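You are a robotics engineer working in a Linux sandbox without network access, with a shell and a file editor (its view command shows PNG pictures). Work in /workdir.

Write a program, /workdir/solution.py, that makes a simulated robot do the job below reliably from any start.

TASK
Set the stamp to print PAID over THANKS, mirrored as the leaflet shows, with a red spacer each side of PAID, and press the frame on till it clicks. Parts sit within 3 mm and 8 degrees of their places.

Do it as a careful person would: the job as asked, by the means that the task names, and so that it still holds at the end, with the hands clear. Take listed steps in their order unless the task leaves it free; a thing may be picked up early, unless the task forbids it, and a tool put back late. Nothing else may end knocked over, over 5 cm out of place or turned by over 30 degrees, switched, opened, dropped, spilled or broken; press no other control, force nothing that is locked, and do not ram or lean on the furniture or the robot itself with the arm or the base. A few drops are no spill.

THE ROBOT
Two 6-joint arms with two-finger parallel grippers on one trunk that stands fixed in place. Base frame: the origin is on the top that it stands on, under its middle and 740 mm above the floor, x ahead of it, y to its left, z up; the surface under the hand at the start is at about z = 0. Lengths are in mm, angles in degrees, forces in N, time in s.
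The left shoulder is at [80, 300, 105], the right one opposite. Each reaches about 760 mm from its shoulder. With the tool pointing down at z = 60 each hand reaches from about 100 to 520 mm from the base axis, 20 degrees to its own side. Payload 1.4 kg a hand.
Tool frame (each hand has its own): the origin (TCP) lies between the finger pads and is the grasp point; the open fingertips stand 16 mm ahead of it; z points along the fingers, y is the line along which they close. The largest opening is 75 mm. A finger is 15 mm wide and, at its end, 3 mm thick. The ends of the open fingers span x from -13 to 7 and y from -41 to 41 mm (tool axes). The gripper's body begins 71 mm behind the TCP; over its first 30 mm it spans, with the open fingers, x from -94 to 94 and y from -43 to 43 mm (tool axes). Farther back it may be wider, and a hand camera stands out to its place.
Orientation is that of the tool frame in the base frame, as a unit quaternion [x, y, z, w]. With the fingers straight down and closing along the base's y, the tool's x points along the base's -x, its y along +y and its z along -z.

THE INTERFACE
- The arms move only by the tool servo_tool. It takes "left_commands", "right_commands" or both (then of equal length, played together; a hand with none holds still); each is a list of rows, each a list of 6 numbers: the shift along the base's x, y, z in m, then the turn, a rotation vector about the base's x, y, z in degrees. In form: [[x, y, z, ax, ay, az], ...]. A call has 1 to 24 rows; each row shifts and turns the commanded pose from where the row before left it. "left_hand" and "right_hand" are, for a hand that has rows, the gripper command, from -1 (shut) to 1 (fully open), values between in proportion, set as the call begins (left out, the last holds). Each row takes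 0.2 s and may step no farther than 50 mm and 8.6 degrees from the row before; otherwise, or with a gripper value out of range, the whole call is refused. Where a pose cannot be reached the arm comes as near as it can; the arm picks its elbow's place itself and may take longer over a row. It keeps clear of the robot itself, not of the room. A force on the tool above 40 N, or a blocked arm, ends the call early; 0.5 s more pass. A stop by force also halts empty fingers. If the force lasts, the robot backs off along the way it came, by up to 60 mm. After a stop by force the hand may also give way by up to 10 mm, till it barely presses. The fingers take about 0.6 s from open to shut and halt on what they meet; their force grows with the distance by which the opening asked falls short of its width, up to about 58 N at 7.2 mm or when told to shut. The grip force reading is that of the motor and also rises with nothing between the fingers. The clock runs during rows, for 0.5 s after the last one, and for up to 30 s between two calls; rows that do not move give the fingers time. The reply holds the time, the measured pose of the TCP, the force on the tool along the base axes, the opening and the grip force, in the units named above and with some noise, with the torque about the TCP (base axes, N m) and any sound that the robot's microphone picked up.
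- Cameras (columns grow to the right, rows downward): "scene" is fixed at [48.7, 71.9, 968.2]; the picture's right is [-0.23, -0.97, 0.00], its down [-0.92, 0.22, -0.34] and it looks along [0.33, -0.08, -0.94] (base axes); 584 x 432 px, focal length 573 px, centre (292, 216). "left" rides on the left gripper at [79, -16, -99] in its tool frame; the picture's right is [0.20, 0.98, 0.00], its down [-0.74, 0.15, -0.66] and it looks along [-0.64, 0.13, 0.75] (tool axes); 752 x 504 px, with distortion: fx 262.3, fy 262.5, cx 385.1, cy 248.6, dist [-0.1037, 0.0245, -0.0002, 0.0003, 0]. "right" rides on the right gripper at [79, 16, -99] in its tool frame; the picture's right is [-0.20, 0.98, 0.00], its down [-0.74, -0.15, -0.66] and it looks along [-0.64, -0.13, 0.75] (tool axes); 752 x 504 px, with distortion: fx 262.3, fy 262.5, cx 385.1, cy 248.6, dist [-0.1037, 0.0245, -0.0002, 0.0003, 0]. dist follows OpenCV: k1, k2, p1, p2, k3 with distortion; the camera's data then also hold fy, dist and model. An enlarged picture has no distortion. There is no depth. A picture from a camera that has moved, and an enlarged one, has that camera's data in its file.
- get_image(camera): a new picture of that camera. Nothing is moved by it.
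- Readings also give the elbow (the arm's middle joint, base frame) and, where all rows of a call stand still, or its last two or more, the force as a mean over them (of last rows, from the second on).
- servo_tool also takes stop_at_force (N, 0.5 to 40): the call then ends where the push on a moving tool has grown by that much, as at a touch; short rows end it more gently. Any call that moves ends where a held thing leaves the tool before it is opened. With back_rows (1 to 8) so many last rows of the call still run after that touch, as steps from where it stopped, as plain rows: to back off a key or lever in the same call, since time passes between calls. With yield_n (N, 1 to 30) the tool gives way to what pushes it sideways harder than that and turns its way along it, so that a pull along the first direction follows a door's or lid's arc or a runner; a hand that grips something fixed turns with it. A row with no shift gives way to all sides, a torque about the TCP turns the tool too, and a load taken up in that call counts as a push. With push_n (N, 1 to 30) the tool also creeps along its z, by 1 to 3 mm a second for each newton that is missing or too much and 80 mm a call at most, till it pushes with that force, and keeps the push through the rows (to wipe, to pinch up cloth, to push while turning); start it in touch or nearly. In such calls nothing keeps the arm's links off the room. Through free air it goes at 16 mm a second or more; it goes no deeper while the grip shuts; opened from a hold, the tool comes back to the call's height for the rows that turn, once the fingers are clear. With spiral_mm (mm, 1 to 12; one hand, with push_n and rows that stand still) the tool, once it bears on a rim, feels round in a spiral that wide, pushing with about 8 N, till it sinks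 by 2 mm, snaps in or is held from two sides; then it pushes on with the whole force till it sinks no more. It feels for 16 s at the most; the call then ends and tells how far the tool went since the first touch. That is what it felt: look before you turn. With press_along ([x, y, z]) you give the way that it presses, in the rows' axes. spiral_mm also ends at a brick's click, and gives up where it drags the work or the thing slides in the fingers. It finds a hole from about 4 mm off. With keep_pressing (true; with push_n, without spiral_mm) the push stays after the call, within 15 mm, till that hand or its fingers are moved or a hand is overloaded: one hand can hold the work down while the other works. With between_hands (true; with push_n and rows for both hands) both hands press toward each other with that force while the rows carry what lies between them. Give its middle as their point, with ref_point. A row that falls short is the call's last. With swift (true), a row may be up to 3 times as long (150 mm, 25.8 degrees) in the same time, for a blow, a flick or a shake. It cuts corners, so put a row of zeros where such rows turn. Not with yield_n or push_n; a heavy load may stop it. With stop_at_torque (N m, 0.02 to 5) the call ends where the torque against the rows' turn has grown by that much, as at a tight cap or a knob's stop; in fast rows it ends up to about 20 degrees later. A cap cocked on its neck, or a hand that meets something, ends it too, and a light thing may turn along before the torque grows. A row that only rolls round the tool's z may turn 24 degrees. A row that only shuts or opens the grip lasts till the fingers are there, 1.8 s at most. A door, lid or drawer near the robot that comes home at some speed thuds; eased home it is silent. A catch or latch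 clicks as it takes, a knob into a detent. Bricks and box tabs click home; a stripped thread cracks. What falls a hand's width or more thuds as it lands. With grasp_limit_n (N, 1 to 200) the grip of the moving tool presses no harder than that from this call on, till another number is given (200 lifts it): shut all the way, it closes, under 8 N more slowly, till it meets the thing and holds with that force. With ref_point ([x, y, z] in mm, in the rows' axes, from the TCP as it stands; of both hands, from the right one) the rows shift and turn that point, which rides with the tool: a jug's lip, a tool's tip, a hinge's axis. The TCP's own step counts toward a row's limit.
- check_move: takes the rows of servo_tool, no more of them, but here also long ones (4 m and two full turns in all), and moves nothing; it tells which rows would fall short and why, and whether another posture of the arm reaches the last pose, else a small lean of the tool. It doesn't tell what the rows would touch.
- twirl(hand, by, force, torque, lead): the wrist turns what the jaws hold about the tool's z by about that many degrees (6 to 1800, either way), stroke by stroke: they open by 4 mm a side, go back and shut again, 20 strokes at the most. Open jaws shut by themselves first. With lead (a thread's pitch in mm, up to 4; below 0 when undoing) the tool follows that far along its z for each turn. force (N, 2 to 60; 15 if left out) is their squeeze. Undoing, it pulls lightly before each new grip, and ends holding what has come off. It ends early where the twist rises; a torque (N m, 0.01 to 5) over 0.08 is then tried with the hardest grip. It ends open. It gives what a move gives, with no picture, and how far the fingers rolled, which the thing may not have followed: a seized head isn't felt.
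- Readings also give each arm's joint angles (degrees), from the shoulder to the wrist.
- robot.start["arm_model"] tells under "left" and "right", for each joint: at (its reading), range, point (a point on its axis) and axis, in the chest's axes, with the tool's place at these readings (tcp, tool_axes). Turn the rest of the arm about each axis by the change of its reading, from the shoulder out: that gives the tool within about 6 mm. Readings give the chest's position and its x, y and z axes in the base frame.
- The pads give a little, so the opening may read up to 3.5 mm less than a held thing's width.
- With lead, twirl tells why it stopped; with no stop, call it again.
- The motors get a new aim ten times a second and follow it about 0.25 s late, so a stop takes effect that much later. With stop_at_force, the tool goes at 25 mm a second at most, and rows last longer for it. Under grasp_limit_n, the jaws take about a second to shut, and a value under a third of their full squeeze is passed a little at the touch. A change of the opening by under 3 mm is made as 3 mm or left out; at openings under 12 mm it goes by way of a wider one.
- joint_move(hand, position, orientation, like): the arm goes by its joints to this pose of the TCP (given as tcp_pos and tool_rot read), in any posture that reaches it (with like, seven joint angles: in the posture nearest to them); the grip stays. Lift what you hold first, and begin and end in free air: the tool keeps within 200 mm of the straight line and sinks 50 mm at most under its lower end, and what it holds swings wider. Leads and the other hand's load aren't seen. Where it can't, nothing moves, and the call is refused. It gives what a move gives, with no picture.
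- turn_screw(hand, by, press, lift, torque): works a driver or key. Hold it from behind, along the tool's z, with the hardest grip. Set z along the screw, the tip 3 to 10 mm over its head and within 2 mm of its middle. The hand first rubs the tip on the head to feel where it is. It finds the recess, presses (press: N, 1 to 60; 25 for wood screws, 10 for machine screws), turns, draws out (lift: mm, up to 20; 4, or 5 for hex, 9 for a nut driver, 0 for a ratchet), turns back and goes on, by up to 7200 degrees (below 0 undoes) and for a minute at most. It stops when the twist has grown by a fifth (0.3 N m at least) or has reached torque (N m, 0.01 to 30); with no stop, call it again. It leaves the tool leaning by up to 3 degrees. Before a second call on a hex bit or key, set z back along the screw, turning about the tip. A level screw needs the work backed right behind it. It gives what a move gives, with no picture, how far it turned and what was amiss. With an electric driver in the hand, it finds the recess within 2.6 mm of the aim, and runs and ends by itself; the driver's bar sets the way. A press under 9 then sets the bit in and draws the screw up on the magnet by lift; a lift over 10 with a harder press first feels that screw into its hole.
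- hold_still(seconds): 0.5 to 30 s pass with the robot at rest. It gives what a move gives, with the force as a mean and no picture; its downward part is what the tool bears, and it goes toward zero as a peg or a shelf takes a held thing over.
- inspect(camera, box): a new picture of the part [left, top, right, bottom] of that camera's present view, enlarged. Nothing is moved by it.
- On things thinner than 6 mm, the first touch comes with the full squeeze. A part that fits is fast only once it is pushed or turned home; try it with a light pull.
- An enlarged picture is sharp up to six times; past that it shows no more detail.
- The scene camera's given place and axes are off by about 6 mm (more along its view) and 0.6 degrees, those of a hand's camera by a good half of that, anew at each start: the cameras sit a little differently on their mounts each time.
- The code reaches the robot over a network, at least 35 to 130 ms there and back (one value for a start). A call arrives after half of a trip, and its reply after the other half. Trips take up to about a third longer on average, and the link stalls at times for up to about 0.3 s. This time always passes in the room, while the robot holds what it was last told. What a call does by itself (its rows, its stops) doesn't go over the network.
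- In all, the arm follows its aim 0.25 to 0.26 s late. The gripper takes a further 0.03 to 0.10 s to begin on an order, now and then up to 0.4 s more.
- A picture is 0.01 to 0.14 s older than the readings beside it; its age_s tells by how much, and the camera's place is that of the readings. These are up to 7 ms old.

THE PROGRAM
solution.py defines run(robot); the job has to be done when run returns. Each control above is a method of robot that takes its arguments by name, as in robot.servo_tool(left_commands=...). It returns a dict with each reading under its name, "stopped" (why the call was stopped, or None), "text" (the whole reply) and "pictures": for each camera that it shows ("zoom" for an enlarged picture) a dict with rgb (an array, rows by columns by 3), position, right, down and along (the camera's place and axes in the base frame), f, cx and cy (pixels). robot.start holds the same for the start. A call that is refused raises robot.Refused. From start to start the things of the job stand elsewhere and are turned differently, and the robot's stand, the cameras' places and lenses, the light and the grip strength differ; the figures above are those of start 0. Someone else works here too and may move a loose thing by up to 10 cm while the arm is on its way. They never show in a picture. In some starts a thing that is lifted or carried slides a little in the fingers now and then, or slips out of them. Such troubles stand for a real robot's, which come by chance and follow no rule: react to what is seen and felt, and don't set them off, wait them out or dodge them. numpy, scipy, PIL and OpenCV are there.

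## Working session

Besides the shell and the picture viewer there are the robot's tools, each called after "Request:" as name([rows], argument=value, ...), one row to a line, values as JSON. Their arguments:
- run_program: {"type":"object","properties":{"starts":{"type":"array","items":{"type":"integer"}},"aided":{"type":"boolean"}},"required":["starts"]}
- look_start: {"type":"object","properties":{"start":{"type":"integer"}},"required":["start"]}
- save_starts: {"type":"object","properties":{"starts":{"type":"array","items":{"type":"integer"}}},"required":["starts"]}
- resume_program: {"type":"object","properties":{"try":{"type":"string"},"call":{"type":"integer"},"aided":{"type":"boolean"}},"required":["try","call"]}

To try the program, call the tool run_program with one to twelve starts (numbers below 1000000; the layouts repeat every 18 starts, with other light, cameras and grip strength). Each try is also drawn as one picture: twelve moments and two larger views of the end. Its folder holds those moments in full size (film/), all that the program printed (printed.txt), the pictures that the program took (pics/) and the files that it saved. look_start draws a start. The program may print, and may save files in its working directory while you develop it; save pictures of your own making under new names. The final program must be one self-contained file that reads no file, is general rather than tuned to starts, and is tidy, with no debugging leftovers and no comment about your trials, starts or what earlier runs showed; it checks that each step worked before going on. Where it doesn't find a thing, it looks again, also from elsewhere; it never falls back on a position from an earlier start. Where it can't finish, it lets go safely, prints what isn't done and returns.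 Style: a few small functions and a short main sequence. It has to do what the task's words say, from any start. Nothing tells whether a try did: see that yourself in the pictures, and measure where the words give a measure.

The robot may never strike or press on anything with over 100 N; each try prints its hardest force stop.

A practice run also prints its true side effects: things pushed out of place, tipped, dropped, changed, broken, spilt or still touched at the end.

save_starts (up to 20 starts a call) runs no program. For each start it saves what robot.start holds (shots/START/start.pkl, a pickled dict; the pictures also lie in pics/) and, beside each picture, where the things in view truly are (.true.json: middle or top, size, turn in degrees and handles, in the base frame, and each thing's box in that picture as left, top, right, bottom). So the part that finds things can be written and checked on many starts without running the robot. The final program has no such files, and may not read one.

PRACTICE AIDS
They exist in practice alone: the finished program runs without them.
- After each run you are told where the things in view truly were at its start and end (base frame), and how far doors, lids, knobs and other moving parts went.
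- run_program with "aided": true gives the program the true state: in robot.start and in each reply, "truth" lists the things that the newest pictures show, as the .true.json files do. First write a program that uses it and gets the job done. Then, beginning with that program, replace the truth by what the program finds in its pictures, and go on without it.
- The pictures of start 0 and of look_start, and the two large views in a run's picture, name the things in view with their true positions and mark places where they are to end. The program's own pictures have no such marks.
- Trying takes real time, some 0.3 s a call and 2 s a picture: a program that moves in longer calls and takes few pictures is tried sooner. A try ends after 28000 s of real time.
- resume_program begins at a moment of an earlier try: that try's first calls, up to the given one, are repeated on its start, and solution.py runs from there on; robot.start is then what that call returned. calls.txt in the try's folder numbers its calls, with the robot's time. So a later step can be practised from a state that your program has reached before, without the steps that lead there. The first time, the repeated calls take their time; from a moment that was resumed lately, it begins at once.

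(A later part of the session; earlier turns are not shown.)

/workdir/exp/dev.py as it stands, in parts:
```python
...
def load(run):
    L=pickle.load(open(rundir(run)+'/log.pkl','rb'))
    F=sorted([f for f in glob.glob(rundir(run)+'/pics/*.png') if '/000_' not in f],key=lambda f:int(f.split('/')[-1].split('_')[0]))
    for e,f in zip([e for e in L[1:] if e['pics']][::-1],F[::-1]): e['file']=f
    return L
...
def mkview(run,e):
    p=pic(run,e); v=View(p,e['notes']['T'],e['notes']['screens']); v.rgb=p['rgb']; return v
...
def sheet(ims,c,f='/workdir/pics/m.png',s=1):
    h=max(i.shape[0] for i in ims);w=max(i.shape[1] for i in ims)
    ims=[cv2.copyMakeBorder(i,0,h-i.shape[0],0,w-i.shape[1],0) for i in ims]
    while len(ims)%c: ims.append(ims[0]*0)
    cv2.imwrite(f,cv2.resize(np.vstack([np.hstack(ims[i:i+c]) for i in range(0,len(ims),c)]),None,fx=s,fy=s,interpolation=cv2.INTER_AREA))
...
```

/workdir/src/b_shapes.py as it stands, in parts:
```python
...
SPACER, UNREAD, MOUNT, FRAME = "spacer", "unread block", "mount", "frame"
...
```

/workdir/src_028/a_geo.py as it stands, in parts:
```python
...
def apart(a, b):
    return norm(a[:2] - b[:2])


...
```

```bash
cd /workdir; cat src/h_stamp.py src/z_main.py; cat /tmp/r131.txt | tail -5; ls states | tail
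```

```text
# ---------------------------------------------------------------- the stamp

ROWS = ((15.5, (SPACER, *"DIAP", SPACER)), (-15.5, "SKNAHT"))  # as seen from above, left to right
DEPTH, POISE = 9.2, 13.5  # of a channel, and how high over its slot a block is lined up
PARTS = [Thing(name, pose((14 * i - 35.9, y, SHAPES[name].size[2] / 2 - DEPTH)))
         for y, names in ROWS for i, name in enumerate(names)] + [Thing(FRAME, pose((0, 0, 4.4)))]


class Stamp:
    """The mount and the parts that are in it, which are posed in the mount's axes."""

    def __init__(self, bench, arm):
        self.bench, self.arm, self.parts, self.mount = bench, arm, [], Thing(MOUNT, pose())

    def note(self, parts):
        self.parts = parts
        self.mount.shape.fill(parts)

    def locate(self):
        """Find the mount anew. Its x points away from the arm, and keeps to that end once parts are in."""
        seen = approach(self.bench, self.arm, self.bench.named(MOUNT)[0])
        outward = self.mount.T[:3, 0] if self.parts else seen.place - self.arm.foot
        self.mount.T = max(seen.likenesses(), key=lambda T: T[:3, 0] @ outward)

    def sight(self, reach=4):
        """Look at the mount past the fingers and what they hold."""
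        view, tilt = self.arm.look(self.mount.place, 54 + reach, hiding=True), 2 if reach > 10 else .3
        if not follow(view, self.mount, reach, (10, 10, 10, tilt, tilt, 4)):
            raise Setback("the mount is not where it was")
        if reach > 10:
            self.arm.level(self.mount)
            self.bench.named(MOUNT)[0].T = self.mount.T
        return self.arm.view(view.picture, hiding=True)

    def overlook(self):
        """A view of the whole mount from above, which a load does not hide."""
        views = product((0, 15, -15), (40, 10), (45, -45) if self.arm.load else (0,))
        travel(self.bench, self.arm, *(self.mount.T @ pose((x, y, 66)) @ DOWN @ turn(y=lean) for lean, x, y in views))
        return self.sight(22)

    def find(self, view, part):
        """The block as it stands at or a little beyond its place in the channel, or None."""
        def score(result):
            T, share = result
            if part.name == SPACER:
                return share + np.mean(view.sample(view.pixels(apply(T, GRID[10:-10, 12:-12] - 2.5 * Z)))[..., 1] > .6)
            face = view.sample(view.pixels(apply(T, GRID)), ink)
            return share + cv2.matchTemplate(face, TEMPLATES[part.name], cv2.TM_CCOEFF_NORMED).max()

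        place = self.mount.T @ part.T
        ink = ink_map(view, place[:3, 3])
        best = max((fit(view, part.shape, place @ pose((x, 0, 0)), (.6, .4, .25, .15), (3, .3, .02, .02, .02, .02))
                    for x in range(0, 13, 2) if part.place[0] + x < 37), key=score)
        debug("  find", part.name, offset(place, best[0])[:2], round(best[1], 2), round(score(best) - best[1], 2))
        if score(best) > 1.33:
            return Thing(part.name, part.T @ pose((offset(place, best[0])[0], 0, 0)))

    def review(self):
        """Look into the channels, and note the blocks up to the first that is not in its place."""
        view, parts = self.overlook(), []
        view.screens.append((self.mount.T, self.mount.shape.own_boxes))
        for part in PARTS[:-1]:
            block = self.find(view, part)
            if block is None:
                break
            parts.append(block)
            view.screens.append((self.mount.T @ block.T, block.shape.boxes))
        self.note(parts)

    def closed(self):
        """Whether the frame is seen to lie flat on the mount."""
        view, place = self.overlook(), self.mount.T @ PARTS[-1].T
        view.screens += [(self.mount.T @ part.T, part.shape.boxes) for part in self.parts[:-1]]
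        T, share = fit(view, SHAPES[FRAME], place)
        debug("closed", offset(place, T), share)
        return share > .45 and (abs(offset(place, T)) < (3, 3, 4, 8, 8, 8)).all()

    def entry(self, part):
        """Where the next part comes down: a block a little beyond its neighbour, and tipped away from it."""
        row = [other.place[0] + 14 for other in self.parts if other.place[1] == part.place[1]]
        return part.T if part.name == FRAME else pose((max([part.place[0], *row]) + 4.5, *part.place[1:]), rot(y=2.5))

    def miss(self, slot):
        """Where the load is, seen from a pose in the mount's axes."""
        return offset(self.mount.T @ slot, self.arm.carried().T)

    def tool(self, slot):
        return self.mount.T @ slot @ inv(self.arm.load.T)

    def shift(self, by):
        """Move the hand along the mount's axes, and look."""
        self.arm.move(pose(self.mount.T[:3, :3] @ by) @ self.arm.pose, 3)
        self.sight()

    def align(self, slot, tolerance):
        """Bring the load through free air to a pose in the mount's axes."""
        arm, gain = self.arm, 1
        for _ in range(7):
            arm.move(nudge(arm.carried().T, gain * offset(arm.carried().T, self.mount.T @ slot)) @ inv(arm.load.T), 8)
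            self.sight(6)
            debug("align", self.miss(slot), arm.force)
            if (abs(self.miss(slot)) < tolerance).all():
                return
            if self.miss(slot)[2] > 3 and arm.force[2] > 5:
                raise Setback(f"the {arm.load.name} is held up above its place")
            gain = .75

    def release(self, slot):
        part = Thing(self.arm.load.name, slot)
        let_go(self.arm, 8)
        self.note(self.parts + [part])


def sink(stamp, slot, height):
    """Lower the load till it is this high over its slot, steering while it is above the rim. Tells how high it ends."""
    for _ in range(14):
        _, y, z = stamp.miss(slot)[:3]
        debug("sink", stamp.miss(slot), stamp.arm.force, round(height, 1))
        if z < height + 1.5:
            break
        y *= z > DEPTH - 2
        if abs(y) < (1 if z > DEPTH - .5 else 1.7):
            stamp.shift((0, -.7 * y, max(height - z, -6) * (stamp.arm.force[2] < 4.5)))
        else:
            stamp.shift((0, -.7 * y, .7 * max(DEPTH + 2 - z, 0)))
    return stamp.miss(slot)[2]


def close_up(stamp, slot, near):
    """Slide the load along its row till it meets the neighbour. Gives how far the hand is held back."""
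    lag = 0
    for _ in range(7):
        x, y, z = stamp.miss(slot)[:3]
        debug("close", stamp.miss(slot), stamp.arm.force, round(lag, 1))
        if x < near or lag > 8:
            break
        step = min(x + 3 - near, 6)
        stamp.shift((-step, *(z > DEPTH - 2) * .7 * np.array([-y, POISE - z])))
        lag += step - (x - stamp.miss(slot)[0])
    return lag


def hover(stamp, *poses):
    """Bring the load to the first of these poses in the mount's axes that can be reached, and look at both."""
    arm = stamp.arm
    travel(stamp.bench, arm, *map(stamp.tool, poses))
    if not (check_load(arm) and seatable(arm.load, arm.load.T)):
        raise Setback(f"the {arm.load.name} has moved in the fingers")
    stamp.sight(22)


def seat(stamp, part):
    """Bring the held block down beside its neighbour and up against it; with no room beside, they meet above the rim."""
    arm, slot, beside = stamp.arm, part.T, stamp.entry(part)
    crowded = beside[0, 3] > 35
    hover(stamp, raised(beside, HOVER))
    stamp.align(raised(beside, 30), (3, 3, 4, 2, 2, 2))
    stamp.align(raised(beside, POISE), (2, .9, 2.3, 2, 2, 1.5))
    lag = close_up(stamp, slot, 1.8) if crowded else 0
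    height = np.clip(2 - apply(slot @ inv(arm.load.T), hand_points(14))[:, 2].min(), 1.5, 4)
    if sink(stamp, slot, height) > 6:
        for away in ((lag + 2, 0, 6), (7, 0, 3)):  # so as not to drag the neighbour out
            stamp.shift(away)
        raise Setback(f"the {part.name} did not enter the channel")
    if not crowded:
        close_up(stamp, slot, 1)
    stamp.release(slot)
    stamp.review()


def press(stamp, slot):
    """Press on the frame, harder each time and then with a rocking hand, and ease off. Tells whether it clicked."""
    arm, sway = stamp.arm, [1] * 3 + [-1] * 6 + [1] * 3
    for force, axis in ((8, 0 * X), (16, 0 * X), (18, Y), (18, X), (26, Y), (26, X)):
        arm.play(np.outer(sway, [0, 0, 0, *stamp.mount.T[:3, :3] @ axis]), push_n=force, press_along=[0, 0, -1])
        debug("press", force, stamp.miss(slot), arm.force, arm.heard, axis)
        clicked = "snap" in arm.heard or "click" in arm.heard
        if clicked:
            break
    arm.play([[0] * 6] * 18, push_n=4, press_along=[0, 0, -1])
    debug("eased", stamp.miss(slot), arm.force)
    return clicked


def cap(stamp, frame):
    """Lower the held frame over the blocks and press it home."""
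    arm, slot, middle = stamp.arm, frame.T, np.mean([part.place[0] for part in stamp.parts])
    hover(stamp, *(slot @ pose((x, y, HOVER)) for x, y in product((10, -20), (85, -85))))
    for aside in np.sign(stamp.miss(slot)[1]) * np.array([55, 25]):
        stamp.align(slot @ pose((middle, aside, 38)), 20)
    stamp.align(slot @ pose((middle, 0, 34)), (2, 2, 4, 2, 2, 1.5))
    stamp.align(slot @ pose((middle, 0, 20)), (.7, .6, 2, 1.5, 1.5, .6))
    arm.heard = ""
    for _ in range(12):
        x, y, z = stamp.miss(slot)[:3]
        debug("cap", stamp.miss(slot), arm.force)
        if z < 6:
            break
        stamp.shift((.7 * (middle - x), -.7 * y, -4 * (arm.force[2] < 4)))
    else:
        raise Setback("the frame does not go over the blocks")
    if not press(stamp, slot):
        raise Setback("the frame did not click")
    stamp.release(slot)


# ---------------------------------------------------------------- the job


def look_for(bench, arms, *names):
    """Unless such a thing is known, survey the table anew, from other poses each time."""
    if not bench.named(*names):
        bench.things, swing = bench.named(MOUNT), next(bench.swings)
        park(bench, arms[0])
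        for arm in arms[::-1]:
            survey(bench, arm, swing)
        debug("things", *[f"{t.name}{t.place.round().astype(int).tolist()}{'' if t.upright else '*'}" for t in bench.things])
    if not bench.named(*names):
        raise Setback(f"no {names[0]} is in sight")


def pick_up(bench, arms, name, slot):
    """Take the part, or else a block that has to be stood up to be read. Where one arm has failed, the other tries."""
    def rank(choice):
        thing, arm = choice
        from_left, from_right = (apart(thing.place, one.foot) for one in arms)
        for_left = from_left < max(410, from_right) or apart(thing.place, bench.staged) < 40
        return arm.misses(thing.place), thing.name != name, not thing.upright, from_left, (arm is left) != for_left

    left, names = arms[0], [name] + [UNREAD] * (name in GLYPHS)
    look_for(bench, arms, *names)
    thing, arm = min(product(bench.named(*names), arms), key=rank)
    park(bench, arms[arm is left])
    try:
        thing = approach(bench, arm, thing)
        debug("take", arm.name, thing.name, thing.place, round(thing.T[2, 2], 2))
        if thing.name in names:
            arm.grip(thing.shape.size[1] + 12)
            take(bench, arm, thing, choose_grip(bench, arm, left, thing, slot))
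    except OutOfReach:
        arm.missed.append(thing.T)
        raise


def back_off(arms):
    for arm in arms:
        if arm.pose[2, 3] < 85:
            with suppress(Slip):
                lift(arm, 40)


def fit_next(bench, arms, stamp, unsure):
    """Get the next part to the left hand, by way of the table if need be, and put it in."""
    (left, right), count, tries, setbacks = arms, len(stamp.parts), 0, 0
    bench.staged, bench.tried = np.zeros(3), []
    for step in range(1, 45):
        if step % 15 == 0:
            bench.forget_blocks()
        try:
            if unsure:
                look_for(bench, arms, MOUNT)
                park(bench, right)
                stamp.locate()
                unsure = left.holds(FRAME)
                if not unsure:
                    stamp.review()
            if len(stamp.parts) > count:
                return
            part, holder = PARTS[len(stamp.parts)], next((arm for arm in arms if arm.load), None)
            place = stamp.mount.T @ stamp.entry(part)
            seen = holder and check_load(holder)
            ready = seating(bench, left, left.load, place) if left.holds(part.name) and seen and tries < 2 else None
            if ready is not None:
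                left.load.T, tries = ready, tries + 1
                (cap if part.name == FRAME else seat)(stamp, part)
                unsure = False
            elif holder:
                set_down(bench, holder, left)
                tries = 0
            else:
                pick_up(bench, arms, part.name, place)
        except Setback as setback:
            setbacks, unsure = setbacks + 1, len(stamp.parts) < len(PARTS)
            back_off(arms)
            if setbacks > 10:
                raise
            if setbacks % 4 == 0:
                bench.forget_blocks()
            elif isinstance(setback, Slip):
                bench.things.append(setback.thing)
    raise Setback("too many steps were needed")


def withdraw(bench, arms):
    """Set down whatever is still held, and take the hands clear."""
    for arm in arms:
        with suppress(Setback):
            if arm.load:
                set_down(bench, arm, arms[0])
        park(bench, arm)
        with suppress(Slip):
            if arm.load:
                lower(arm, 150)
                let_go(arm)


def run(robot):
    arms, bench = [Arm(robot, name) for name in ("left", "right")], Bench()
    stamp = Stamp(bench, arms[0])
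    try:
        for arm in arms:
            calibrate(arm)
        while len(stamp.parts) < len(PARTS):
            fit_next(bench, arms, stamp, unsure=not stamp.parts)
        if not stamp.closed():
            raise Setback("the frame has clicked but is not seen to lie flat")
        print("Done: the blocks are in and the frame has clicked.")
    except (Setback, robot.Refused) as reason:
        print(f"Not done: {reason}. Still to go in: {', '.join(part.name for part in PARTS[len(stamp.parts):]) or 'nothing'}.")
    withdraw(bench, arms)
24_39_1373.pkl
24_39_1391.pkl
24_39_268.pkl
24_39_283.pkl
26_77_470.pkl
26_77_486.pkl
26_77_488.pkl
29_113_1600.pkl
29_113_1665.pkl
29_113_769.pkl
```

```bash
cd /workdir; cat /tmp/r131.txt | tail; ps aux | grep python | head; ls -la states | grep 30_; cat exp/t49.py exp/t50.py exp/st.py exp/ed.py
```

```text
agent    12257  0.0  0.0   4320  2672 ?        S    23:44   0:00 grep python
from dev import *
L=load('30:121'); ns=[]
for e in L[1512:]:
    sp=e.get('notes',{}).get('spot')
    if sp and apart(sp[1],np.array([190,160,0]))<25: ns.append(e['n']); print(e['n'],sp,[(k,round(float(v[1]),2)) for k,v in e['notes'].items() if k.startswith('fit')])
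print([t for e in L[1512:1620] for t in e.get('truth') or [] if 'letter a' in t['name']][-2:])
ims=[]
for n in ns[:8]:
    v=mkview('30:121',L[n]); im=np.ascontiguousarray(v.rgb[...,::-1]); cv2.putText(im,str(n),(5,28),0,.9,(0,255,255),2); ims.append(im)
sheet(ims,4,s=.5)
from st import *
for run,i in (('30:132',-1),('30:119',-1)):
    b,arms,st=restore(run,i); thing=b.things[st['thing']]; arm=arms['right']; left=arms['left']
    print(run,[(t.name,t.place.round().tolist(),round(heading(t.T[:3,0]))) for t in b.things], thing.T.round(2))
    h=b.heights(3,thing)
    for cants in ((0,),(15,-15))[:1 if thing.name==FRAME else 2]:
        for g in grips(thing,cants):
            load=in_hand(thing,g); ease=arm.ease(g,raised(g,38))
            if ease>-8:
                P=arm.points(raised(g,-thing.foot),round(load.width+12)); below=h[cells(P)]; d=np.where(below>0,P[:,2]-below,99); k=d.argmin()
                ok=fits(arm,g,round(load.width+12),h,thing.foot)
                print(cants[0],g[:3,2].round(2),g[:3,1].round(2),'ease %.0f'%ease,'head %.0f'%d[k],P[k].round(),below[k].round(),
                  *(('Z',any(True for _ in staging(b,arm,left,load,[Z],thing)),'route',route(b,arm,raised(g,38),g) is not None) if ok else ()))
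    cv2.imwrite(f'/workdir/pics/s{run[-3:]}.png',picture(b))
from dev import *
class Fake:
    def __init__(s,start): s.start=start
    def check_move(s,**k): return {'text':'ok'}
def restore(run,i=0):
    L=load(run); st=[e['notes']['state'] for e in L if 'state' in e.get('notes',{})][i]
    start=pickle.load(open(f'/workdir/shots/{int(run.split(":")[1])%18}/start.pkl','rb')); r=Fake(start)
    arms={n:Arm(r,n) for n in ('left','right')}
    for n,(tilts,j,rdg,gap) in st['arms'].items(): a=arms[n]; a.tilts,a.joints,a.reading,a.gap=tilts,j,rdg,gap
    b=Bench(); b.things=[Thing(n,T) for n,T in st['things']]; sh=TABLE.shape[:2]
    b.ground=np.unpackbits(st['ground'])[:sh[0]*sh[1]].reshape(sh)>0; b.step=np.unpackbits(st['step'])[:sh[0]*sh[1]].reshape(sh)>0
    return b,arms,st
def picture(b,extra=()):
    h=b.heights(16); free=room(~b.step&~b.solid()&(h==0)); im=np.zeros(h.shape+(3,),'u1'); im[b.ground]=(90,90,90); im[b.solid()]=(60,0,60); im[h>0]+=np.array((0,0,120),'u1'); im[b.step]=(0,255,255); im[free>22]=(0,160,0)
    for p in extra: im[cells(p)]=255
    im=cv2.resize(im[::-1,::-1],None,fx=2,fy=2,interpolation=0); H,W=h.shape
    for t in b.things:
        i,j=cells(t.place); cv2.putText(im,str(t.name)[:2],(int(2*(W-j))-8,int(2*(H-i))+5),0,.5,(255,255,255),1)
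    return im[300:900,250:1050]

def state(tag):
    st=pickle.load(open(f'/workdir/states/{tag}.pkl','rb')); n=int(tag.split('_')[1])
    r=Fake(pickle.load(open(f'/workdir/shots/{n%18}/start.pkl','rb'))); arms={k:Arm(r,k) for k in ('left','right')}
    for k,v in st['arms'].items():
        arms[k].__dict__.update(v); arms[k].load=v['load'] and Thing(*v['load'])
    b=Bench(); b.things=[Thing(n,T) for n,T in st['things']]; b.ground,b.step,b.steep,b.tried=st['ground'],st['step'],st['steep'],st['tried']
    s=Stamp(b,arms['left']); s.mount.T=st['mount']; s.parts=[Thing(*p) for p in st['parts']]
    return b,arms,s
def sub(f,a,b,n=1):
    f='/workdir/src/'+f if '/' not in f else f
    s=open(f).read(); assert s.count(a)>=1,(f,a); assert n==0 or s.count(a)==n,(f,a,s.count(a)); open(f,'w').write(s.replace(a,b))
def func(f,name,new):
    """replace a top-level function or class"""
    import re
    f='/workdir/src/'+f; s=open(f).read()
    m=re.search(r'^(def|class) %s\b.*?(?=^\S|\Z)'%name,s,re.S|re.M); assert m,name
    tail='\n\n' if m.end()<len(s) else ''
    open(f,'w').write(s[:m.start()]+(new.strip('\n')+'\n'+tail if new else '')+s[m.end():])
def meth(f,name,new):
    import re
    f='/workdir/src/'+f; s=open(f).read()
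    m=re.search(r'^    def %s\b.*?\n(?=\n    \S|\n\n\S|\Z)'%name,s,re.S|re.M); assert m,name
    open(f,'w').write(s[:m.start()]+(new.strip('\n')+'\n' if new else '')+s[m.end()+(0 if new else 1):])
```

```bash
cd /workdir; cat src/b_shapes.py src/d_arm.py
```

```text
# ---------------------------------------------------------------- the parts

SPACER, UNREAD, MOUNT, FRAME = "spacer", "unread block", "mount", "frame"
BEND = [(np.sin(a), np.cos(a)) for a in np.radians(np.arange(0, 181, 30))]
S_HALF = [(0, 0), (1.5, .35), (2.8, 1.2), (3.35, 2.5), (2.9, 3.8), (1.6, 4.7), (0, 5), (-1.8, 4.6), (-3.1, 3.4)]
GLYPHS = {  # middle lines of the 2 mm strokes, mirrored, as seen on an upright block
    "P": [[(3.2, -5), (3.2, 5)] + [(-.5 - 3 * s, 2.15 + 2.85 * c) for s, c in BEND] + [(3.2, -.7)]],
    "A": [[(-4, -5), (0, 5), (4, -5)], [(-2.7, -1.8), (2.7, -1.8)]],
    "I": [[(0, -5), (0, 5)]],
    "D": [[(3.6, -5), (3.6, 5)] + [(.8 - 4.45 * s, 5 * c) for s, c in BEND] + [(3.6, -5)]],
    "T": [[(-4, 5), (4, 5)], [(0, -5), (0, 5)]],
    "H": [[(-3.5, -5), (-3.5, 5)], [(3.5, -5), (3.5, 5)], [(-3.5, 0), (3.5, 0)]],
    "N": [[(-3.4, 5), (-3.4, -5), (3.4, 5), (3.4, -5)]],
    "K": [[(3.2, -5), (3.2, 5)], [(-3.3, 5), (3.2, -1.2)], [(-3.8, -5), (.9, .9)]],
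    "S": [S_HALF, [(-x, -y) for x, y in S_HALF]],
    "L": [[(3.1, 5), (3.1, -5), (-3.3, -5)]],
    "E": [[(-3.2, 5), (3.4, 5), (3.4, -5), (-3.2, -5)], [(-2.3, 0), (3.4, 0)]],
}
X, Y, Z = np.eye(3)


def strokes(letter):
    return np.array([pair for line in GLYPHS.get(letter, []) for pair in zip(line, line[1:])], float)


def stroke_distance(points, letter):
    a, b = strokes(letter).transpose(1, 0, 2)
    d = points[..., None, :2] - a
    t = np.clip((d * (b - a)).sum(-1) / ((b - a) ** 2).sum(-1), 0, 1)
    return norm(d - t[..., None] * (b - a), axis=-1).min(-1)


def along(a, b, step):
    """The middles of equal parts of a line, and one part as a vector."""
    n = max(1, round(norm(b - a) / step))
    return [(a + (b - a) * (i + .5) / n, (b - a) / n) for i in range(n)]


def box_edges(corners, step, bevel):
    """Edge samples of a box with bevelled ends: place, run, two lines, three face normals."""
    axes = np.eye(3)
    for i, j, k in ((0, 1, 2), (1, 2, 0), (2, 0, 1)):
        for a, b in ((0, 0), (0, 1), (1, 0), (1, 1)):
            base = axes[j] * corners[a, j] + axes[k] * corners[b, k]
            one, other, cut = axes[j] * (2 * a - 1), axes[k] * (2 * b - 1), bevel * (i < 2)
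            for p, run in along(base + axes[i] * (corners[0, i] + 1), base + axes[i] * (corners[1, i] - 1), step):
                yield p, run, p - cut * other, p - cut * one, one, one + other, other


def glyph_edges(letter, step):
    """Edge samples, as in box_edges, of the raised letter."""
    for a, b in strokes(letter):
        for p, run in along(np.r_[a, 14], np.r_[b, 14], step):
            for side in (np.cross(unit(run), Z), np.cross(Z, unit(run))):
                if stroke_distance(p + 1.6 * side, letter) > 1.4:
                    yield p + side - Z, run, p + side, p + side - 2 * Z, Z, side, 0 * Z


class Shape:
    """The edges of a part made of boxes."""

    def __init__(self, boxes, step, bevel=1.0, letter=None):
        self.boxes = self.own_boxes = np.array(boxes)
        self.rows = self.own_rows = np.array([*(e for b in boxes for e in box_edges(b, step, bevel)), *glyph_edges(letter, step)])
        self.radius = norm(self.boxes, axis=2).max()
        self.size = np.ptp(self.boxes, (0, 1))
        self.points = lattice_points(np.array([self.boxes.min((0, 1)), self.boxes.max((0, 1))]), 9)

    def fill(self, parts):
        """From now on it looks as it does with these parts in it."""
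        self.boxes = np.vstack([self.own_boxes] + [p.shape.boxes + p.place for p in parts])
        self.rows = np.vstack([self.own_rows] + [p.shape.rows + np.outer([1, 0, 1, 1, 0, 0, 0], p.place) for p in parts])

    def scaled(self, factors):
        shape = copy(self)
        shape.boxes, shape.rows = self.boxes * factors, self.rows * factors
        return shape

    def edges(self, eye):
        """What the eye sees: places, runs, the two lines of each edge and how plain each line is."""
        rows = self.rows[~hidden(self.rows[:, 0], eye, self.boxes)]
        front = (((eye - rows[:, :1]) * rows[:, 4:]).sum(2) > 0).astype(int)
        weight = np.array([0, 1, .35])[front[:, :2] + front[:, 1:]]
        seen = weight.any(1)
        return rows[seen, 0], rows[seen, 1], rows[seen, 2:4], weight[seen]


def bars(length, rail, bar, z):
    """The two end bars, two rails and middle bar that both the mount and the frame have."""
    return [box((-length, length), (-bar, bar), z)] + [
        b for s in (-1, 1) for b in (box((s * length, s * 54), (-29, 29), z),
                                     box((-length, length), (s * rail, s * 29), z))]


SHAPES = {name: Shape([box((-7, 7), (-8, 8), (-12, 12))], 1.6, letter=name) for name in [*GLYPHS, UNREAD]}
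SHAPES[SPACER] = Shape([box((-7, 7), (-8, 8), (-10.5, 10.5))], 1.6)
SHAPES[MOUNT] = Shape(bars(42.9, 23.75, 7.25, (-9, 0)) + [box((-54, 54), (-29, 29), (-35, -9))], 4, .85)
SHAPES[FRAME] = Shape(bars(43.2, 24.05, 6.95, (-4.4, 4.4)), 4, .95)
GRID = np.stack(np.meshgrid(np.arange(-9, 9.1, .5), np.arange(-9, 9.1, .5), [13]), -1)[:, :, 0]
TEMPLATES = {name: np.clip(1.7 - stroke_distance(GRID[5:-5, 6:-6], name), 0, 1).astype("f4") for name in GLYPHS}


class Thing:
    """A part and its pose."""

    def __init__(self, name, T):
        self.name, self.T = name, T

    shape = property(lambda self: SHAPES[self.name or UNREAD])
    place = property(lambda self: self.T[:3, 3])
    points = property(lambda self: apply(self.T, self.shape.points))
    foot = property(lambda self: self.points[:, 2].min())
    upright = property(lambda self: self.T[2, 2] > .9)
    tilt = property(lambda self: np.degrees(np.arccos(min(abs(self.T[2, :3]).max(), 1))))  # from resting on a face
    leaning = property(lambda self: self.tilt > 11.5)
    width = property(lambda self: self.shape.size[abs(self.T[1, :3]).argmax()])  # along y, the line of a grip

    def likenesses(self):
        """The poses in which it looks the same."""
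        flips = [turn(), turn(x=180)] if self.name == SPACER else [turn()]
        turns = [turn(), turn(z=180)] if self.name in (*"HINS", SPACER, FRAME, MOUNT, UNREAD) else [turn()]
        return [self.T @ flip @ half for flip in flips for half in turns]


# ---------------------------------------------------------------- the arms

DOWN = turn(y=180)
TIP = np.array([3.3, 0, 15.5])  # where a thing's middle line meets the fingers' ends
WRIST = (-44, 0, -165)
FOREARM = lattice_points(box((-150, 70), (-38, 38), (0, 100)), 20)  # from the wrist, x outward


@lru_cache(maxsize=None)
def hand_boxes(gap):
    """Slices of the fingers, the gripper's body and the camera."""
    fingers = [box((z - 22, 8), (s * gap / 2, s * (gap / 2 + np.interp(z, (-50, -14, 12), (25, 7.5, 4)))), (z - 4, z + 4))
               for z in range(12, -70, -8) for s in (-1, 1)]
    return np.array(fingers + [box((-94, 20), (-45, 45), (-170, -68)), box((60, 102), (-32, 32), (-125, -85))])


@lru_cache(maxsize=None)
def hand_points(gap):
    return np.vstack([lattice_points(corners, 9) for corners in hand_boxes(gap)])


def row(A, B):
    return [*(B[:3, 3] - A[:3, 3]) / 1000, *rotvec(B[:3, :3] @ A[:3, :3].T)]


def rows(poses):
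    return np.array([row(A, B) for A, B in zip(poses, poses[1:])])


class Chain:
    """An arm's joints."""

    def __init__(self, start, name):
        model, chest = start["arm_model"][name], pose(start["chest position"], np.transpose(start["chest axes"]))
        self.used = np.any(model["axis"], 1)
        self.axes = unit(np.array(model["axis"])[self.used] @ chest[:3, :3].T)
        self.points = apply(chest, model["point"])[self.used]
        self.home, self.limits = np.array(model["at"])[self.used], np.array(model["range"])[self.used]
        self.limits[2, 0] = 35  # a straighter elbow makes the hand unsteady
        self.tool = chest @ pose(model["tcp"], rot(*rotvec(np.transpose(model["tool_axes"]))))

    def forward(self, q):
        """The tool's pose and its Jacobian."""
        T, axes, points = np.eye(4), [], []
        for axis, point, angle in zip(self.axes, self.points, q - self.home):
            axes.append(T[:3, :3] @ axis)
            points.append(apply(T, point))
            R = rot(*axis * angle)
            T = T @ pose(point - R @ point, R)
        T = T @ self.tool
        return T, np.c_[np.radians(np.cross(axes, T[:3, 3] - points)), axes].T

    def bearing(self, T):
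        return heading(apply(T, WRIST) - self.points[0])

    def solve(self, T):
        """The joint angles for a pose and the least margin to their limits."""
        bearing, sense = self.bearing(T), self.axes[0, 2]
        q = np.array([sense * bearing, 15, 90, 70, 90, -sense * ((heading(T[:3, 1]) - bearing + 90) % 360 - 180)])
        for _ in range(15):
            reached, J = self.forward(q)
            error = np.multiply(row(reached, T), [1000, 1000, 1000, 1, 1, 1])
            if abs(error).max() < .02:
                return q, min((q - self.limits[:, 0]).min(), (self.limits[:, 1] - q).min())
            step = np.linalg.solve(J.T @ J + 1e-3 * np.eye(6), J.T @ error)
            q = q + step * min(1, 25 / abs(step).max())
        return q, -99


class Arm:
    """An arm with its gripper and camera. Its poses are the readings, levelled by what the camera has seen."""

    def __init__(self, robot, name):
        self.robot, self.name, self.chain = robot, name, Chain(robot.start, name)
        self.foot, self.inward = self.chain.points[0] * [1, 1, 0], -np.sign(self.chain.points[0, 1])
        self.load, self.heard = None, ""  # load: what it holds, posed in the tool's axes
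        self.missed = []  # poses that it was sent to in vain
        self.read(robot.start)
        self.before = self.reading  # where its last journey began
        self.given_camera = inv(self.reading) @ camera_pose(robot.start["pictures"][name])
        self.camera, self.tilts = self.given_camera, []  # tilts: (place, what the readings lack there)
        self.wide = View(robot.start["pictures"][name], self.camera)

    def read(self, reply):
        position, quaternion = reply[f"{self.name}_tcp_pos"], reply[f"{self.name}_tool_rot"]
        self.reading = pose(position, Rotation.from_quat(quaternion).as_matrix())
        self.joints = np.array(reply[f"{self.name}_joint angles"])[self.chain.used]
        self.gap, self.force = reply[f"{self.name}_finger_gap"], np.array(reply[f"{self.name}_ft_force"])
        self.heard += str(reply.get("heard", ""))
        if self.load and self.gap < self.load.width - 6:
            thing, self.load = self.carried(), None
            raise Slip(Thing(thing.name, raised(thing.T, -thing.foot)))
        return reply

    def levelling(self, T):
        swing = rot(z=self.chain.bearing(T))
        _, tilt = min(self.tilts, key=lambda entry: apart(entry[0], T[:3, 3]), default=(None, np.eye(3)))
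        return swing @ tilt @ swing.T

    def as_read(self, T):
        return pose(T[:3, 3], self.levelling(T).T @ T[:3, :3])

    @property
    def pose(self):
        return pose(self.reading[:3, 3], self.levelling(self.reading) @ self.reading[:3, :3])

    def level(self, thing):
        """Learn the hand's true tilt here from a thing that rests flat, and set its pose right."""
        if thing.leaning:
            return
        before, here, swing = self.pose, self.reading[:3, 3], rot(z=self.chain.bearing(self.reading))
        up = thing.T[:3, abs(thing.T[2, :3]).argmax()]
        step = rotvec(aligning(up * np.sign(up[2]), Z))
        tilt = swing.T @ rot(*unit(step) * min(norm(step), 3)) @ self.levelling(self.reading) @ swing
        self.tilts = [entry for entry in self.tilts if apart(entry[0], here) > 60] + [(here, tilt)]
        thing.T = self.pose @ inv(before) @ thing.T

    def misses(self, point):
        return sum(apart(T[:3, 3], point) < 40 for T in self.missed)

    def holds(self, name):
        return bool(self.load) and self.load.name == name

    def carried(self):
        return Thing(self.load.name, self.pose @ self.load.T)

    def points(self, T, gap=None):
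        """Points of the forearm and the hand at this pose: with its load, or open this wide."""
        held = [self.load.points] if self.load and gap is None else []
        return np.vstack([apply(pose(apply(T, WRIST), rot(z=self.chain.bearing(T))), FOREARM),
                          apply(T, np.vstack([hand_points(round(gap or self.gap))] + held))])

    def play(self, steps, gap=None, **options):
        if gap is not None:
            options[f"{self.name}_hand"] = float(np.clip(gap / 37.5 - 1, -1, 1))
        for i in range(0, len(steps), 24):
            options[f"{self.name}_commands"] = np.array(steps[i:i + 24], float).tolist()
            reply = self.read(self.robot.servo_tool(**options))
            if reply["stopped"]:
                break
        return reply

    def grip(self, gap, **options):
        return self.play([[0] * 6] * 5, gap, **options)

    def move(self, T, step=20, **options):
        """In a straight line."""
        whole = np.array(row(self.reading, self.as_read(T)))
        n = int(max(norm(whole[:3]) * 1000 / step, norm(whole[3:]) / 6)) + 1
        return self.play([whole / n] * n, **options)

    def ease(self, *poses):
        """The least margin to the joints' limits at these poses."""
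        return min(self.chain.solve(self.as_read(T))[1] for T in poses)

    def reaches(self, *poses):
        return self.ease(*poses) > 2

    def path(self, *poses):
        """Poses, a row apart, on the way by the joints from where the arm stands through these."""
        corners, way = [self.joints] + [self.chain.solve(self.as_read(T))[0] for T in poses], []
        for a, b in zip(corners, corners[1:]):
            for n in range(int(abs(b - a).max() / 6) + 1, 200):
                leg = [self.chain.forward(q)[0] for q in np.linspace(a, b, n + 1)]
                if (norm(rows(leg).reshape(n, 2, 3), axis=2) < (.035, 8)).all():
                    break
            way += leg[bool(way):]
        return way

    def objection(self, *poses):
        """What the robot has against going through these poses, if anything."""
        way = self.path(*poses)
        way = [way[i] for i in np.unique(np.linspace(0, len(way) - 1, 25).round().astype(int))]
        return self.robot.check_move(**{f"{self.name}_commands": rows(way).tolist()})["text"].partition("fall short")[2]

    def polar(self, radius, bearing, height, lean=0, roll=0):
        """A pose about the arm's foot. The bearing counts toward the other arm, the lean is outward."""
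        return (pose(self.foot) @ turn(z=bearing * self.inward) @ pose((radius, 0, height)) @ turn(y=-lean)
                @ turn(z=roll) @ DOWN)

    def hubs(self, T):
        """Poses from which to travel: high over this one, and drawn in toward the arm's foot."""
        radius, bearing = self.place_of(T[:3, 3])
        roll = (heading(T[:3, 1]) - heading(T[:3, 3] - self.foot) + 90) % 360 - 180
        return self.polar(np.clip(radius, 150, 290), bearing, 135, 0, np.clip(roll, -90, 90)), self.polar(165, bearing, 125, 18)

    def place_of(self, point):
        """The radius and bearing of a point."""
        return norm((point - self.foot)[:2]), heading(point - self.foot) * self.inward

    def look(self, point=None, radius=0, hiding=False):
        """The whole picture, or an enlarged one that shows this far around a point."""
        if point is None:
            picture = self.robot.get_image(camera=self.name)["pictures"][self.name]
        else:
            point = apply(inv(self.pose), point)
            half = np.clip(radius * self.wide.scale(point), 42, 250) * np.array([1.49, 1])
            middle = np.clip(self.wide.pixels(point), half, self.wide.size - half)
            corners = np.r_[middle - half, middle + half].round().astype(int).tolist()
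            picture = self.robot.inspect(camera=self.name, box=corners)["pictures"]["zoom"]
        self.reading = camera_pose(picture) @ inv(self.given_camera)
        return self.view(picture, hiding)

    def view(self, picture, hiding=False):
        screens = [(self.pose, hand_boxes(round(self.gap + 2 * bool(self.load)))[:-1])]
        if self.load and hiding:
            screens.append((self.pose @ self.load.T, self.load.shape.boxes))
        return View(picture, self.pose @ self.camera, screens)

    def calibrate(self, views):
        """Place the camera by the fingertips, which are dark in all of these like views."""
        view = View(views[0].picture, self.given_camera)
        light, ticks, sides, wanted = np.exp(np.max([v.image[..., 0] for v in views], 0)), np.arange(-12, 12, .1), [], []
        for side in (-1, 1):
            tip = np.array([6.5, side * (self.gap / 2 + 1.6), 15])
            uv = view.pixels(tip) + np.stack(np.meshgrid(ticks, ticks), -1) * view.scale(tip)
            shade = view.sample(uv, light)
            dark = (shade < (np.percentile(shade, 3) + np.median(shade)) / 2).astype("u1")
            narrow = cv2.morphologyEx(dark, cv2.MORPH_TOPHAT, np.ones((1, 101), "u1"))
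            _, labels, stats, _ = cv2.connectedComponentsWithStats(narrow)
            finger = 1 + stats[1:, cv2.CC_STAT_AREA].argmax()
            end = slice(stats[finger, cv2.CC_STAT_TOP], stats[finger, cv2.CC_STAT_TOP] + 12)
            ray = view.rays(uv[end][labels[end] == finger].mean(0))
            sides.append(np.eye(3) - np.outer(ray, ray))
            wanted.append(sides[-1] @ tip)
        self.camera = pose(np.linalg.solve(sum(sides), sum(wanted)), self.given_camera[:3, :3])
        self.wide = View(self.wide.picture, self.camera)
```

```bash
cd /workdir; for s in 119 132 121; do echo == $s; grep -E "SETBACK|things" runs/030_start$s/dbg.txt | cut -c1-330 | tail -22; done; cat exp/dev.py | head -60
```

```text
== 119
101 things A[381, -249, 19] L[364, -189, 19] H[341, -147, 19] E[310, -131, 19] D[280, -120, 20] unread block[367, 8, 6]* spacer[439, 0, 5]* spacer[378, -111, 18] frame[494, -145, 12] P[404, -200, 20] N[390, -287, 19] K[403, -230, 19] S[189, -148, 13] T[196, -242, 7]* I[133, -2, 12] mount[294, 162, 35]
448 SETBACK the right hand has no grip on the P
457 SETBACK the left arm has no way there
573 SETBACK the right hand has no grip on the P
582 SETBACK the left arm has no way there
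675 things N[398, -285, 19] H[343, -144, 19] L[367, -187, 19] E[313, -127, 19] spacer[431, -3, 6]* P[404, -200, 20] K[407, -224, 19] frame[492, -151, 13] S[194, -145, 14] T[195, -239, 4]* A[276, 354, 8] unread block[219, 187, 33]* mount[295, 161, 35]
680 SETBACK the unread block is not where it was
695 SETBACK the right hand has no grip on the P
704 SETBACK the left arm has no way there
719 SETBACK the right hand has no grip on the P
819 things L[370, -177, 18] N[396, -275, 18] E[305, -130, 19] spacer[431, -5, 7]* H[342, -139, 21] frame[484, -151, 10] P[404, -190, 20] K[408, -215, 19] unread block[196, -241, 11]* mount[286, 159, 37] unread block[271, 195, 5]* A[273, 351, 10]
825 SETBACK the unread block is not where it was
917 things L[375, -172, 19] K[411, -215, 20] H[334, -128, 19] E[321, -113, 19] spacer[434, -3, 5]* frame[490, -147, 12] P[411, -185, 19] N[398, -271, 20] S[189, -148, 13] T[196, -241, 5]* A[275, 353, 10] mount[293, 159, 34] unread block[237, 198, 5]*
924 SETBACK the unread block is not where it was
934 SETBACK the left arm has no way there
== 132
106 things K[374, -169, 20] N[313, -3, 20] P[381, 35, 19] frame[516, -115, 13] spacer[413, -4, 19] A[519, -39, 24] spacer[408, -139, 20] A[407, -185, 21] D[218, -167, 17] L[365, -140, 18] E[314, -80, 18] I[98, -65, 11] unread block[322, -27, 14]* S[148, -204, 13] None[448, 458, 16] unread block[195, 13, 10]* mount[264, 200, 35]
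1250 SETBACK the right hand has no grip on the frame
1259 SETBACK the left arm has no way there
1273 SETBACK the right hand has no grip on the frame
1282 SETBACK the left arm has no way there
1297 SETBACK the right hand has no grip on the frame
1306 SETBACK the left arm has no way there
1320 SETBACK the right hand has no grip on the frame
1329 SETBACK the left arm has no way there
1344 SETBACK the right hand has no grip on the frame
1353 SETBACK the left arm has no way there
1367 SETBACK the right hand has no grip on the frame
== 121
1512 SETBACK the A is not in the fingers
1527 SETBACK the A is not where it was
1614 things E[315, -83, 22] L[365, -131, 19] frame[501, -182, 12] H[335, -250, 17] T[244, 189, 12] mount[243, 61, 36] None[193, 157, 16]
1614 SETBACK no A is in sight
1700 things E[314, -80, 21] frame[503, -181, 11] L[369, -131, 24] H[334, -249, 16] T[268, 199, 10] mount[247, 61, 37] None[195, 157, 16] None[318, 76, 16]
1700 SETBACK no A is in sight
1784 things unread block[367, -131, 19]* E[314, -77, 20] frame[505, -179, 12] H[334, -248, 15] T[268, 202, 13] mount[251, 59, 37] unread block[197, 149, -2]*
1789 SETBACK the unread block is not where it was
1883 things E[314, -82, 22] L[365, -131, 20] frame[501, -181, 12] H[335, -250, 16] T[243, 189, 12] mount[243, 61, 36] None[193, 156, 16] None[315, 77, 16]
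1883 SETBACK no A is in sight
1967 things E[313, -80, 21] frame[503, -180, 11] L[370, -131, 24] H[334, -249, 16] T[268, 199, 10] mount[247, 61, 37] None[195, 157, 16]
1967 SETBACK no A is in sight
2037 SETBACK the left arm was stopped on its way
2048 things unread block[361, -135, 19]* frame[505, -179, 12] H[335, -235, 14] E[317, -80, 26] mount[251, 59, 37] T[268, 202, 13] None[197, 161, 16]
2129 things E[314, -82, 22] L[365, -131, 19] frame[501, -183, 12] H[336, -250, 17] T[244, 190, 12] mount[244, 61, 36] None[194, 157, 16] None[323, 76, 16]
2129 SETBACK no A is in sight
2214 things H[335, -246, 11] frame[503, -180, 11] L[370, -131, 24] E[318, -81, 26] T[267, 199, 11] mount[247, 62, 37] None[195, 157, 16]
2214 SETBACK no A is in sight
2298 things unread block[360, -135, 19]* frame[505, -179, 12] H[335, -235, 14] E[317, -80, 24] T[268, 203, 14] mount[252, 59, 37] unread block[194, 155, 12]*
2309 SETBACK the unread block is not where it was
2397 things E[314, -83, 23] L[365, -132, 19] frame[501, -182, 12] H[336, -251, 17] T[244, 189, 12] mount[243, 61, 36] None[194, 157, 16] None[325, 76, 16]
2397 SETBACK no A is in sight
import pickle,glob,time,sys,json
import numpy as np
np.set_printoptions(suppress=True,precision=2,linewidth=220)
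for f in sorted(glob.glob('/workdir/src/[a-y]_*.py')): exec(compile(open(f).read(),f,'exec'))
import os
if os.path.exists('/workdir/pics/m.png'): os.remove('/workdir/pics/m.png')
def rundir(run):
    a,_,b=str(run).partition(':'); return glob.glob(f'/workdir/runs/{int(a):03d}_start{b or "*"}')[0]
def load(run):
    L=pickle.load(open(rundir(run)+'/log.pkl','rb'))
    F=sorted([f for f in glob.glob(rundir(run)+'/pics/*.png') if '/000_' not in f],key=lambda f:int(f.split('/')[-1].split('_')[0]))
    for e,f in zip([e for e in L[1:] if e['pics']][::-1],F[::-1]): e['file']=f
    return L
def pic(run,e):
    (c,p),=e['pics'].items(); f=e['file']; return dict(p,rgb=np.ascontiguousarray(cv2.imread(f)[...,::-1]))
def mkview(run,e):
    p=pic(run,e); v=View(p,e['notes']['T'],e['notes']['screens']); v.rgb=p['rgb']; return v
def draw(v,name,T,im=None,k=1,col=(0,255,0)):
    im=cv2.resize(v.rgb[...,::-1],None,fx=k,fy=k,interpolation=cv2.INTER_CUBIC) if im is None else im
    P,D,L,w=(SHAPES[name] if isinstance(name,str) else name).edges(apply(inv(T),v.eye)); P=L[np.arange(len(L)),w.argmax(1)]; P=apply(T,P); P=P[v.shows(P)]
    for p in (v.pixels(P)+.5)*k-.5: cv2.circle(im,(int(p[0]*16),int(p[1]*16)),16,col,-1,cv2.LINE_AA,4)
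    return im
def sheet(ims,c,f='/workdir/pics/m.png',s=1):
    h=max(i.shape[0] for i in ims);w=max(i.shape[1] for i in ims)
    ims=[cv2.copyMakeBorder(i,0,h-i.shape[0],0,w-i.shape[1],0) for i in ims]
    while len(ims)%c: ims.append(ims[0]*0)
    cv2.imwrite(f,cv2.resize(np.vstack([np.hstack(ims[i:i+c]) for i in range(0,len(ims),c)]),None,fx=s,fy=s,interpolation=cv2.INTER_AREA))
def tname(t):
    n=t['name']; return SPACER if 'spacer' in n else n[7].upper() if n.startswith('letter') else MOUNT if 'mount' in n else FRAME if 'frame' in n else None
def rd(e,h): return pose(e[h+'_tcp_pos'],Rotation.from_quat(e[h+'_tool_rot']).as_matrix())
```

```bash
cd /workdir/exp; cat > t51.py <<'E'
from dev import *
ims=[]
for run,pts in (('30:119',[(219,187),(271,195),(237,198)]),('30:132',[(449,-127)]),('30:121',[(318,76)])):
    L=load(run)
    for p in pts:
        k=0
        for e in L:
            sp=e.get('notes',{}).get('spot')
            if sp and sp[0] in (UNREAD,SPACER) and apart(sp[1],np.array([*p,0]))<16 and 'file' in e and k<2:
                k+=1; v=mkview(run,e); im=np.ascontiguousarray(v.rgb[...,::-1]); cv2.putText(im,f"{run} {e['n']} {sp[0][:3]} {list(e['pics'])} {v.eye.round()}",(5,28),0,.7,(0,255,255),2); ims.append(im)
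                print(run,e['n'],sp,v.eye.round(),[(k,round(float(x[1]),2)) for k,x in e['notes'].items() if k.startswith('fit')])
sheet(ims,4,s=.5)
E
python t51.py; cat logger.py | head -70
```

```text
30:119 657 ('unread block', array([227.72, 188.58,  16.  ])) [ 56. 232. 180.] [('fitunread block4', 0.93)]
30:119 680 ('spacer', array([233.08, 192.29,  32.82])) [166. 198. 212.] [('fitunread block4', 0.0), ('fitspacer6', 0.0)]
30:119 813 ('unread block', array([273.46, 198.52,  16.  ])) [ 89. 227. 210.] [('fitunread block4', 0.89)]
30:119 657 ('unread block', array([227.72, 188.58,  16.  ])) [ 56. 232. 180.] [('fitunread block4', 0.93)]
30:119 680 ('spacer', array([233.08, 192.29,  32.82])) [166. 198. 212.] [('fitunread block4', 0.0), ('fitspacer6', 0.0)]
30:132 348 ('spacer', array([ 441.61, -119.06,   16.  ])) [ 349. -109.  171.] [('fitunread block4', 0.0), ('fitspacer6', 0.0)]
30:121 71 ('spacer', array([326.19,  70.82,  16.  ])) [279. 281. 213.] [('fitunread block4', 0.0), ('fitspacer6', 0.0)]
30:121 72 ('spacer', array([326.19,  70.82,  16.  ])) [279. 281. 213.] [('fitunread block4', 0.0), ('fitspacer6', 0.0)]


# ---- development harness
import pickle, traceback, time as _time
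np.set_printoptions(suppress=True, precision=2, linewidth=200)
LOG = []; DBG = open('dbg.txt', 'w')
def tname(t):
    n = t['name']; return SPACER if 'spacer' in n else n[7].upper() if n.startswith('letter') else MOUNT if 'mount' in n else FRAME if 'frame' in n else n
class Spy:
    def __init__(s, r):
        s._r = r; s.start = r.start
        if 'arm_model' not in r.start or len(r.start.get('pictures', {})) < 3:
            s.start = {**r.hold_still(seconds=.5), **{'arm_model': {'left': {'at': [0.38, 25.74, 0.0, 76.85, 78.7, 89.69, 0.37], 'range': [[-148.0, 173.0], [-88.0, 118.0], [0.0, 0.0], [2.0, 175.0], [-88.0, 88.0], [2.0, 178.0], [-118.0, 118.0]], 'point': [[60.0, 300.0, -40.9], [80.0, 299.8, 0.0], [80.0, 299.8, 0.0], [194.6, 299.1, 237.8], [446.8, 297.4, 243.0], [484.6, 297.2, 168.1], [444.4, 297.3, 133.7]], 'axis': [[0.0, 0.0, -1.0], [0.0066, 1.0, 0.0], [0.0, 0.0, 0.0], [0.0066, 1.0, 0.0], [0.0066, 1.0, 0.0], [0.9997, -0.0066, -0.0225], [0.0225, 0.0053, 0.9997]], 'slides': [False, False, False, False, False, False, False], 'tcp': [397.4, 296.6, 3.7], 'tool_axes': [[-0.9997, 0.0001, 0.0225], [0.0, 1.0, -0.0053], [-0.0225, -0.0053, -0.9997]]}, 'right': {'at': [0.41, 26.57, 0.0, 73.86, 81.37, 89.66, 0.29], 'range': [[-148.0, 173.0], [-88.0, 118.0], [0.0, 0.0], [2.0, 175.0], [-88.0, 88.0], [2.0, 178.0], [-118.0, 118.0]], 'point': [[60.0, -300.0, -40.9], [80.0, -299.8, 0.0], [80.0, -299.8, 0.0], [198.1, -299.0, 236.2], [449.9, -297.2, 250.8], [487.0, -297.0, 175.6], [446.5, -297.0, 141.6]], 'axis': [[0.0, 0.0, 1.0], [-0.0071, 1.0, 0.0], [0.0, 0.0, 0.0], [-0.0071, 1.0, 0.0], [-0.0071, 1.0, 0.0], [-0.9995, -0.0071, 0.0313], [-0.0314, 0.0058, -0.9995]], 'slides': [False, False, False, False, False, False, False], 'tcp': [398.4, -296.4, 12.0], 'tool_axes': [[-0.9995, -0.002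, 0.0313], [-0.0018, 1.0, 0.0058], [-0.0314, 0.0058, -0.9995]]}}, 'chest position': [-0.1, 0.1, 104.9], 'chest axes': [[1.0, 0.0, 0.0], [0.0, 1.0, 0.0], [0.0, 0.0, 1.0]]}}; s.start['pictures'] = {c: r.get_image(camera=c)['pictures'][c] for c in ('left', 'right')}
        pass; s.Refused = r.Refused; s.truth = r.start.get('truth'); s.n = 0; s._log('start', {}, s.start)
    def _log(s, kind, kw, r):
        e = {k: v for k, v in r.items() if k != 'pictures'}; e['kind'] = kind; e['args'] = kw; e['n'] = s.n; s.n += 1
        e['pics'] = {c: {k: v for k, v in p.items() if k != 'rgb'} for c, p in (r.get('pictures') or {}).items()}
        if r.get('truth'): s.truth = r['truth']
        s.last = r; LOG.append(e)
    def __getattr__(s, name):
        f = getattr(s._r, name)
        def g(**kw):
            r = f(**kw); s._log(name, kw, r); return r
        return g
def note(**kw): LOG[-1].setdefault('notes', {}).update(kw)
_look = Arm.look
def _look2(self, *a, **k):
    v = _look(self, *a, **k); v.n = LOG[-1]['n']; note(T=v.T, screens=v.screens, tool=self.pose, arm=self.name); return v
Arm.look = _look2
def debug(*a):
    print(LOG[-1]['n'], *[' '.join('%5.1f' % x for x in b) + ' |' if isinstance(b, np.ndarray) else b for b in a], file=DBG, flush=True)
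def _init(self, m):
    Exception.__init__(self, m); debug('SETBACK', m); SETBACKS.append(m)
    if len(SETBACKS) > 20: raise RuntimeError('too many setbacks')
SETBACKS = []
_choose = choose_grip
def choose_grip(bench, arm, left, thing, slot):
    try: return _choose(bench, arm, left, thing, slot)
    except OutOfReach:
        note(state=dict(things=[(t.name, t.T) for t in bench.things], ground=np.packbits(bench.ground), step=np.packbits(bench.step), thing=bench.things.index(thing), slot=slot, arm=arm.name,
                        arms={a.name: (a.tilts, a.joints, a.reading, a.gap) for a in (arm, left)})); raise
Setback.__init__ = _init
_fit = fit; _last = [None]
def fit(view, shape, T, *a, **k):
    r = _fit(view, shape, T, *a, **k); _last[0] = r; return r
def _note(view, name, val):
    d = LOG[getattr(view, 'n', -1)].setdefault('notes', {}); d['fit%s%d' % (name, len(d))] = val
def fitted(view, name): _note(view, name, _last[0]); return ''
_follow = follow
def follow(view, thing, *a, **k):
    r = _follow(view, thing, *a, **k); _note(view, thing.name, _last[0])
    if not r: debug('follow failed', thing.name, round(_last[0][1], 2))
    return r
_identify = identify
def identify(view, kind, point):
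    name, T = _identify(view, kind, point); _note(view, name or kind, (T, _fit(view, SHAPES[name], T, (.15,))[1] if name else 0)); LOG[view.n]['notes']['spot'] = (kind, point); return name, T
_run = run
def run(robot):
    spy = Spy(robot); t0 = _time.process_time()
    try: _run(spy)
    except Exception as e: traceback.print_exc(file=DBG); DBG.flush(); print(repr(e))
    finally:
        pickle.dump(LOG, open('log.pkl', 'wb')); print('calls', spy.n, 'cpu', round(_time.process_time() - t0))
```

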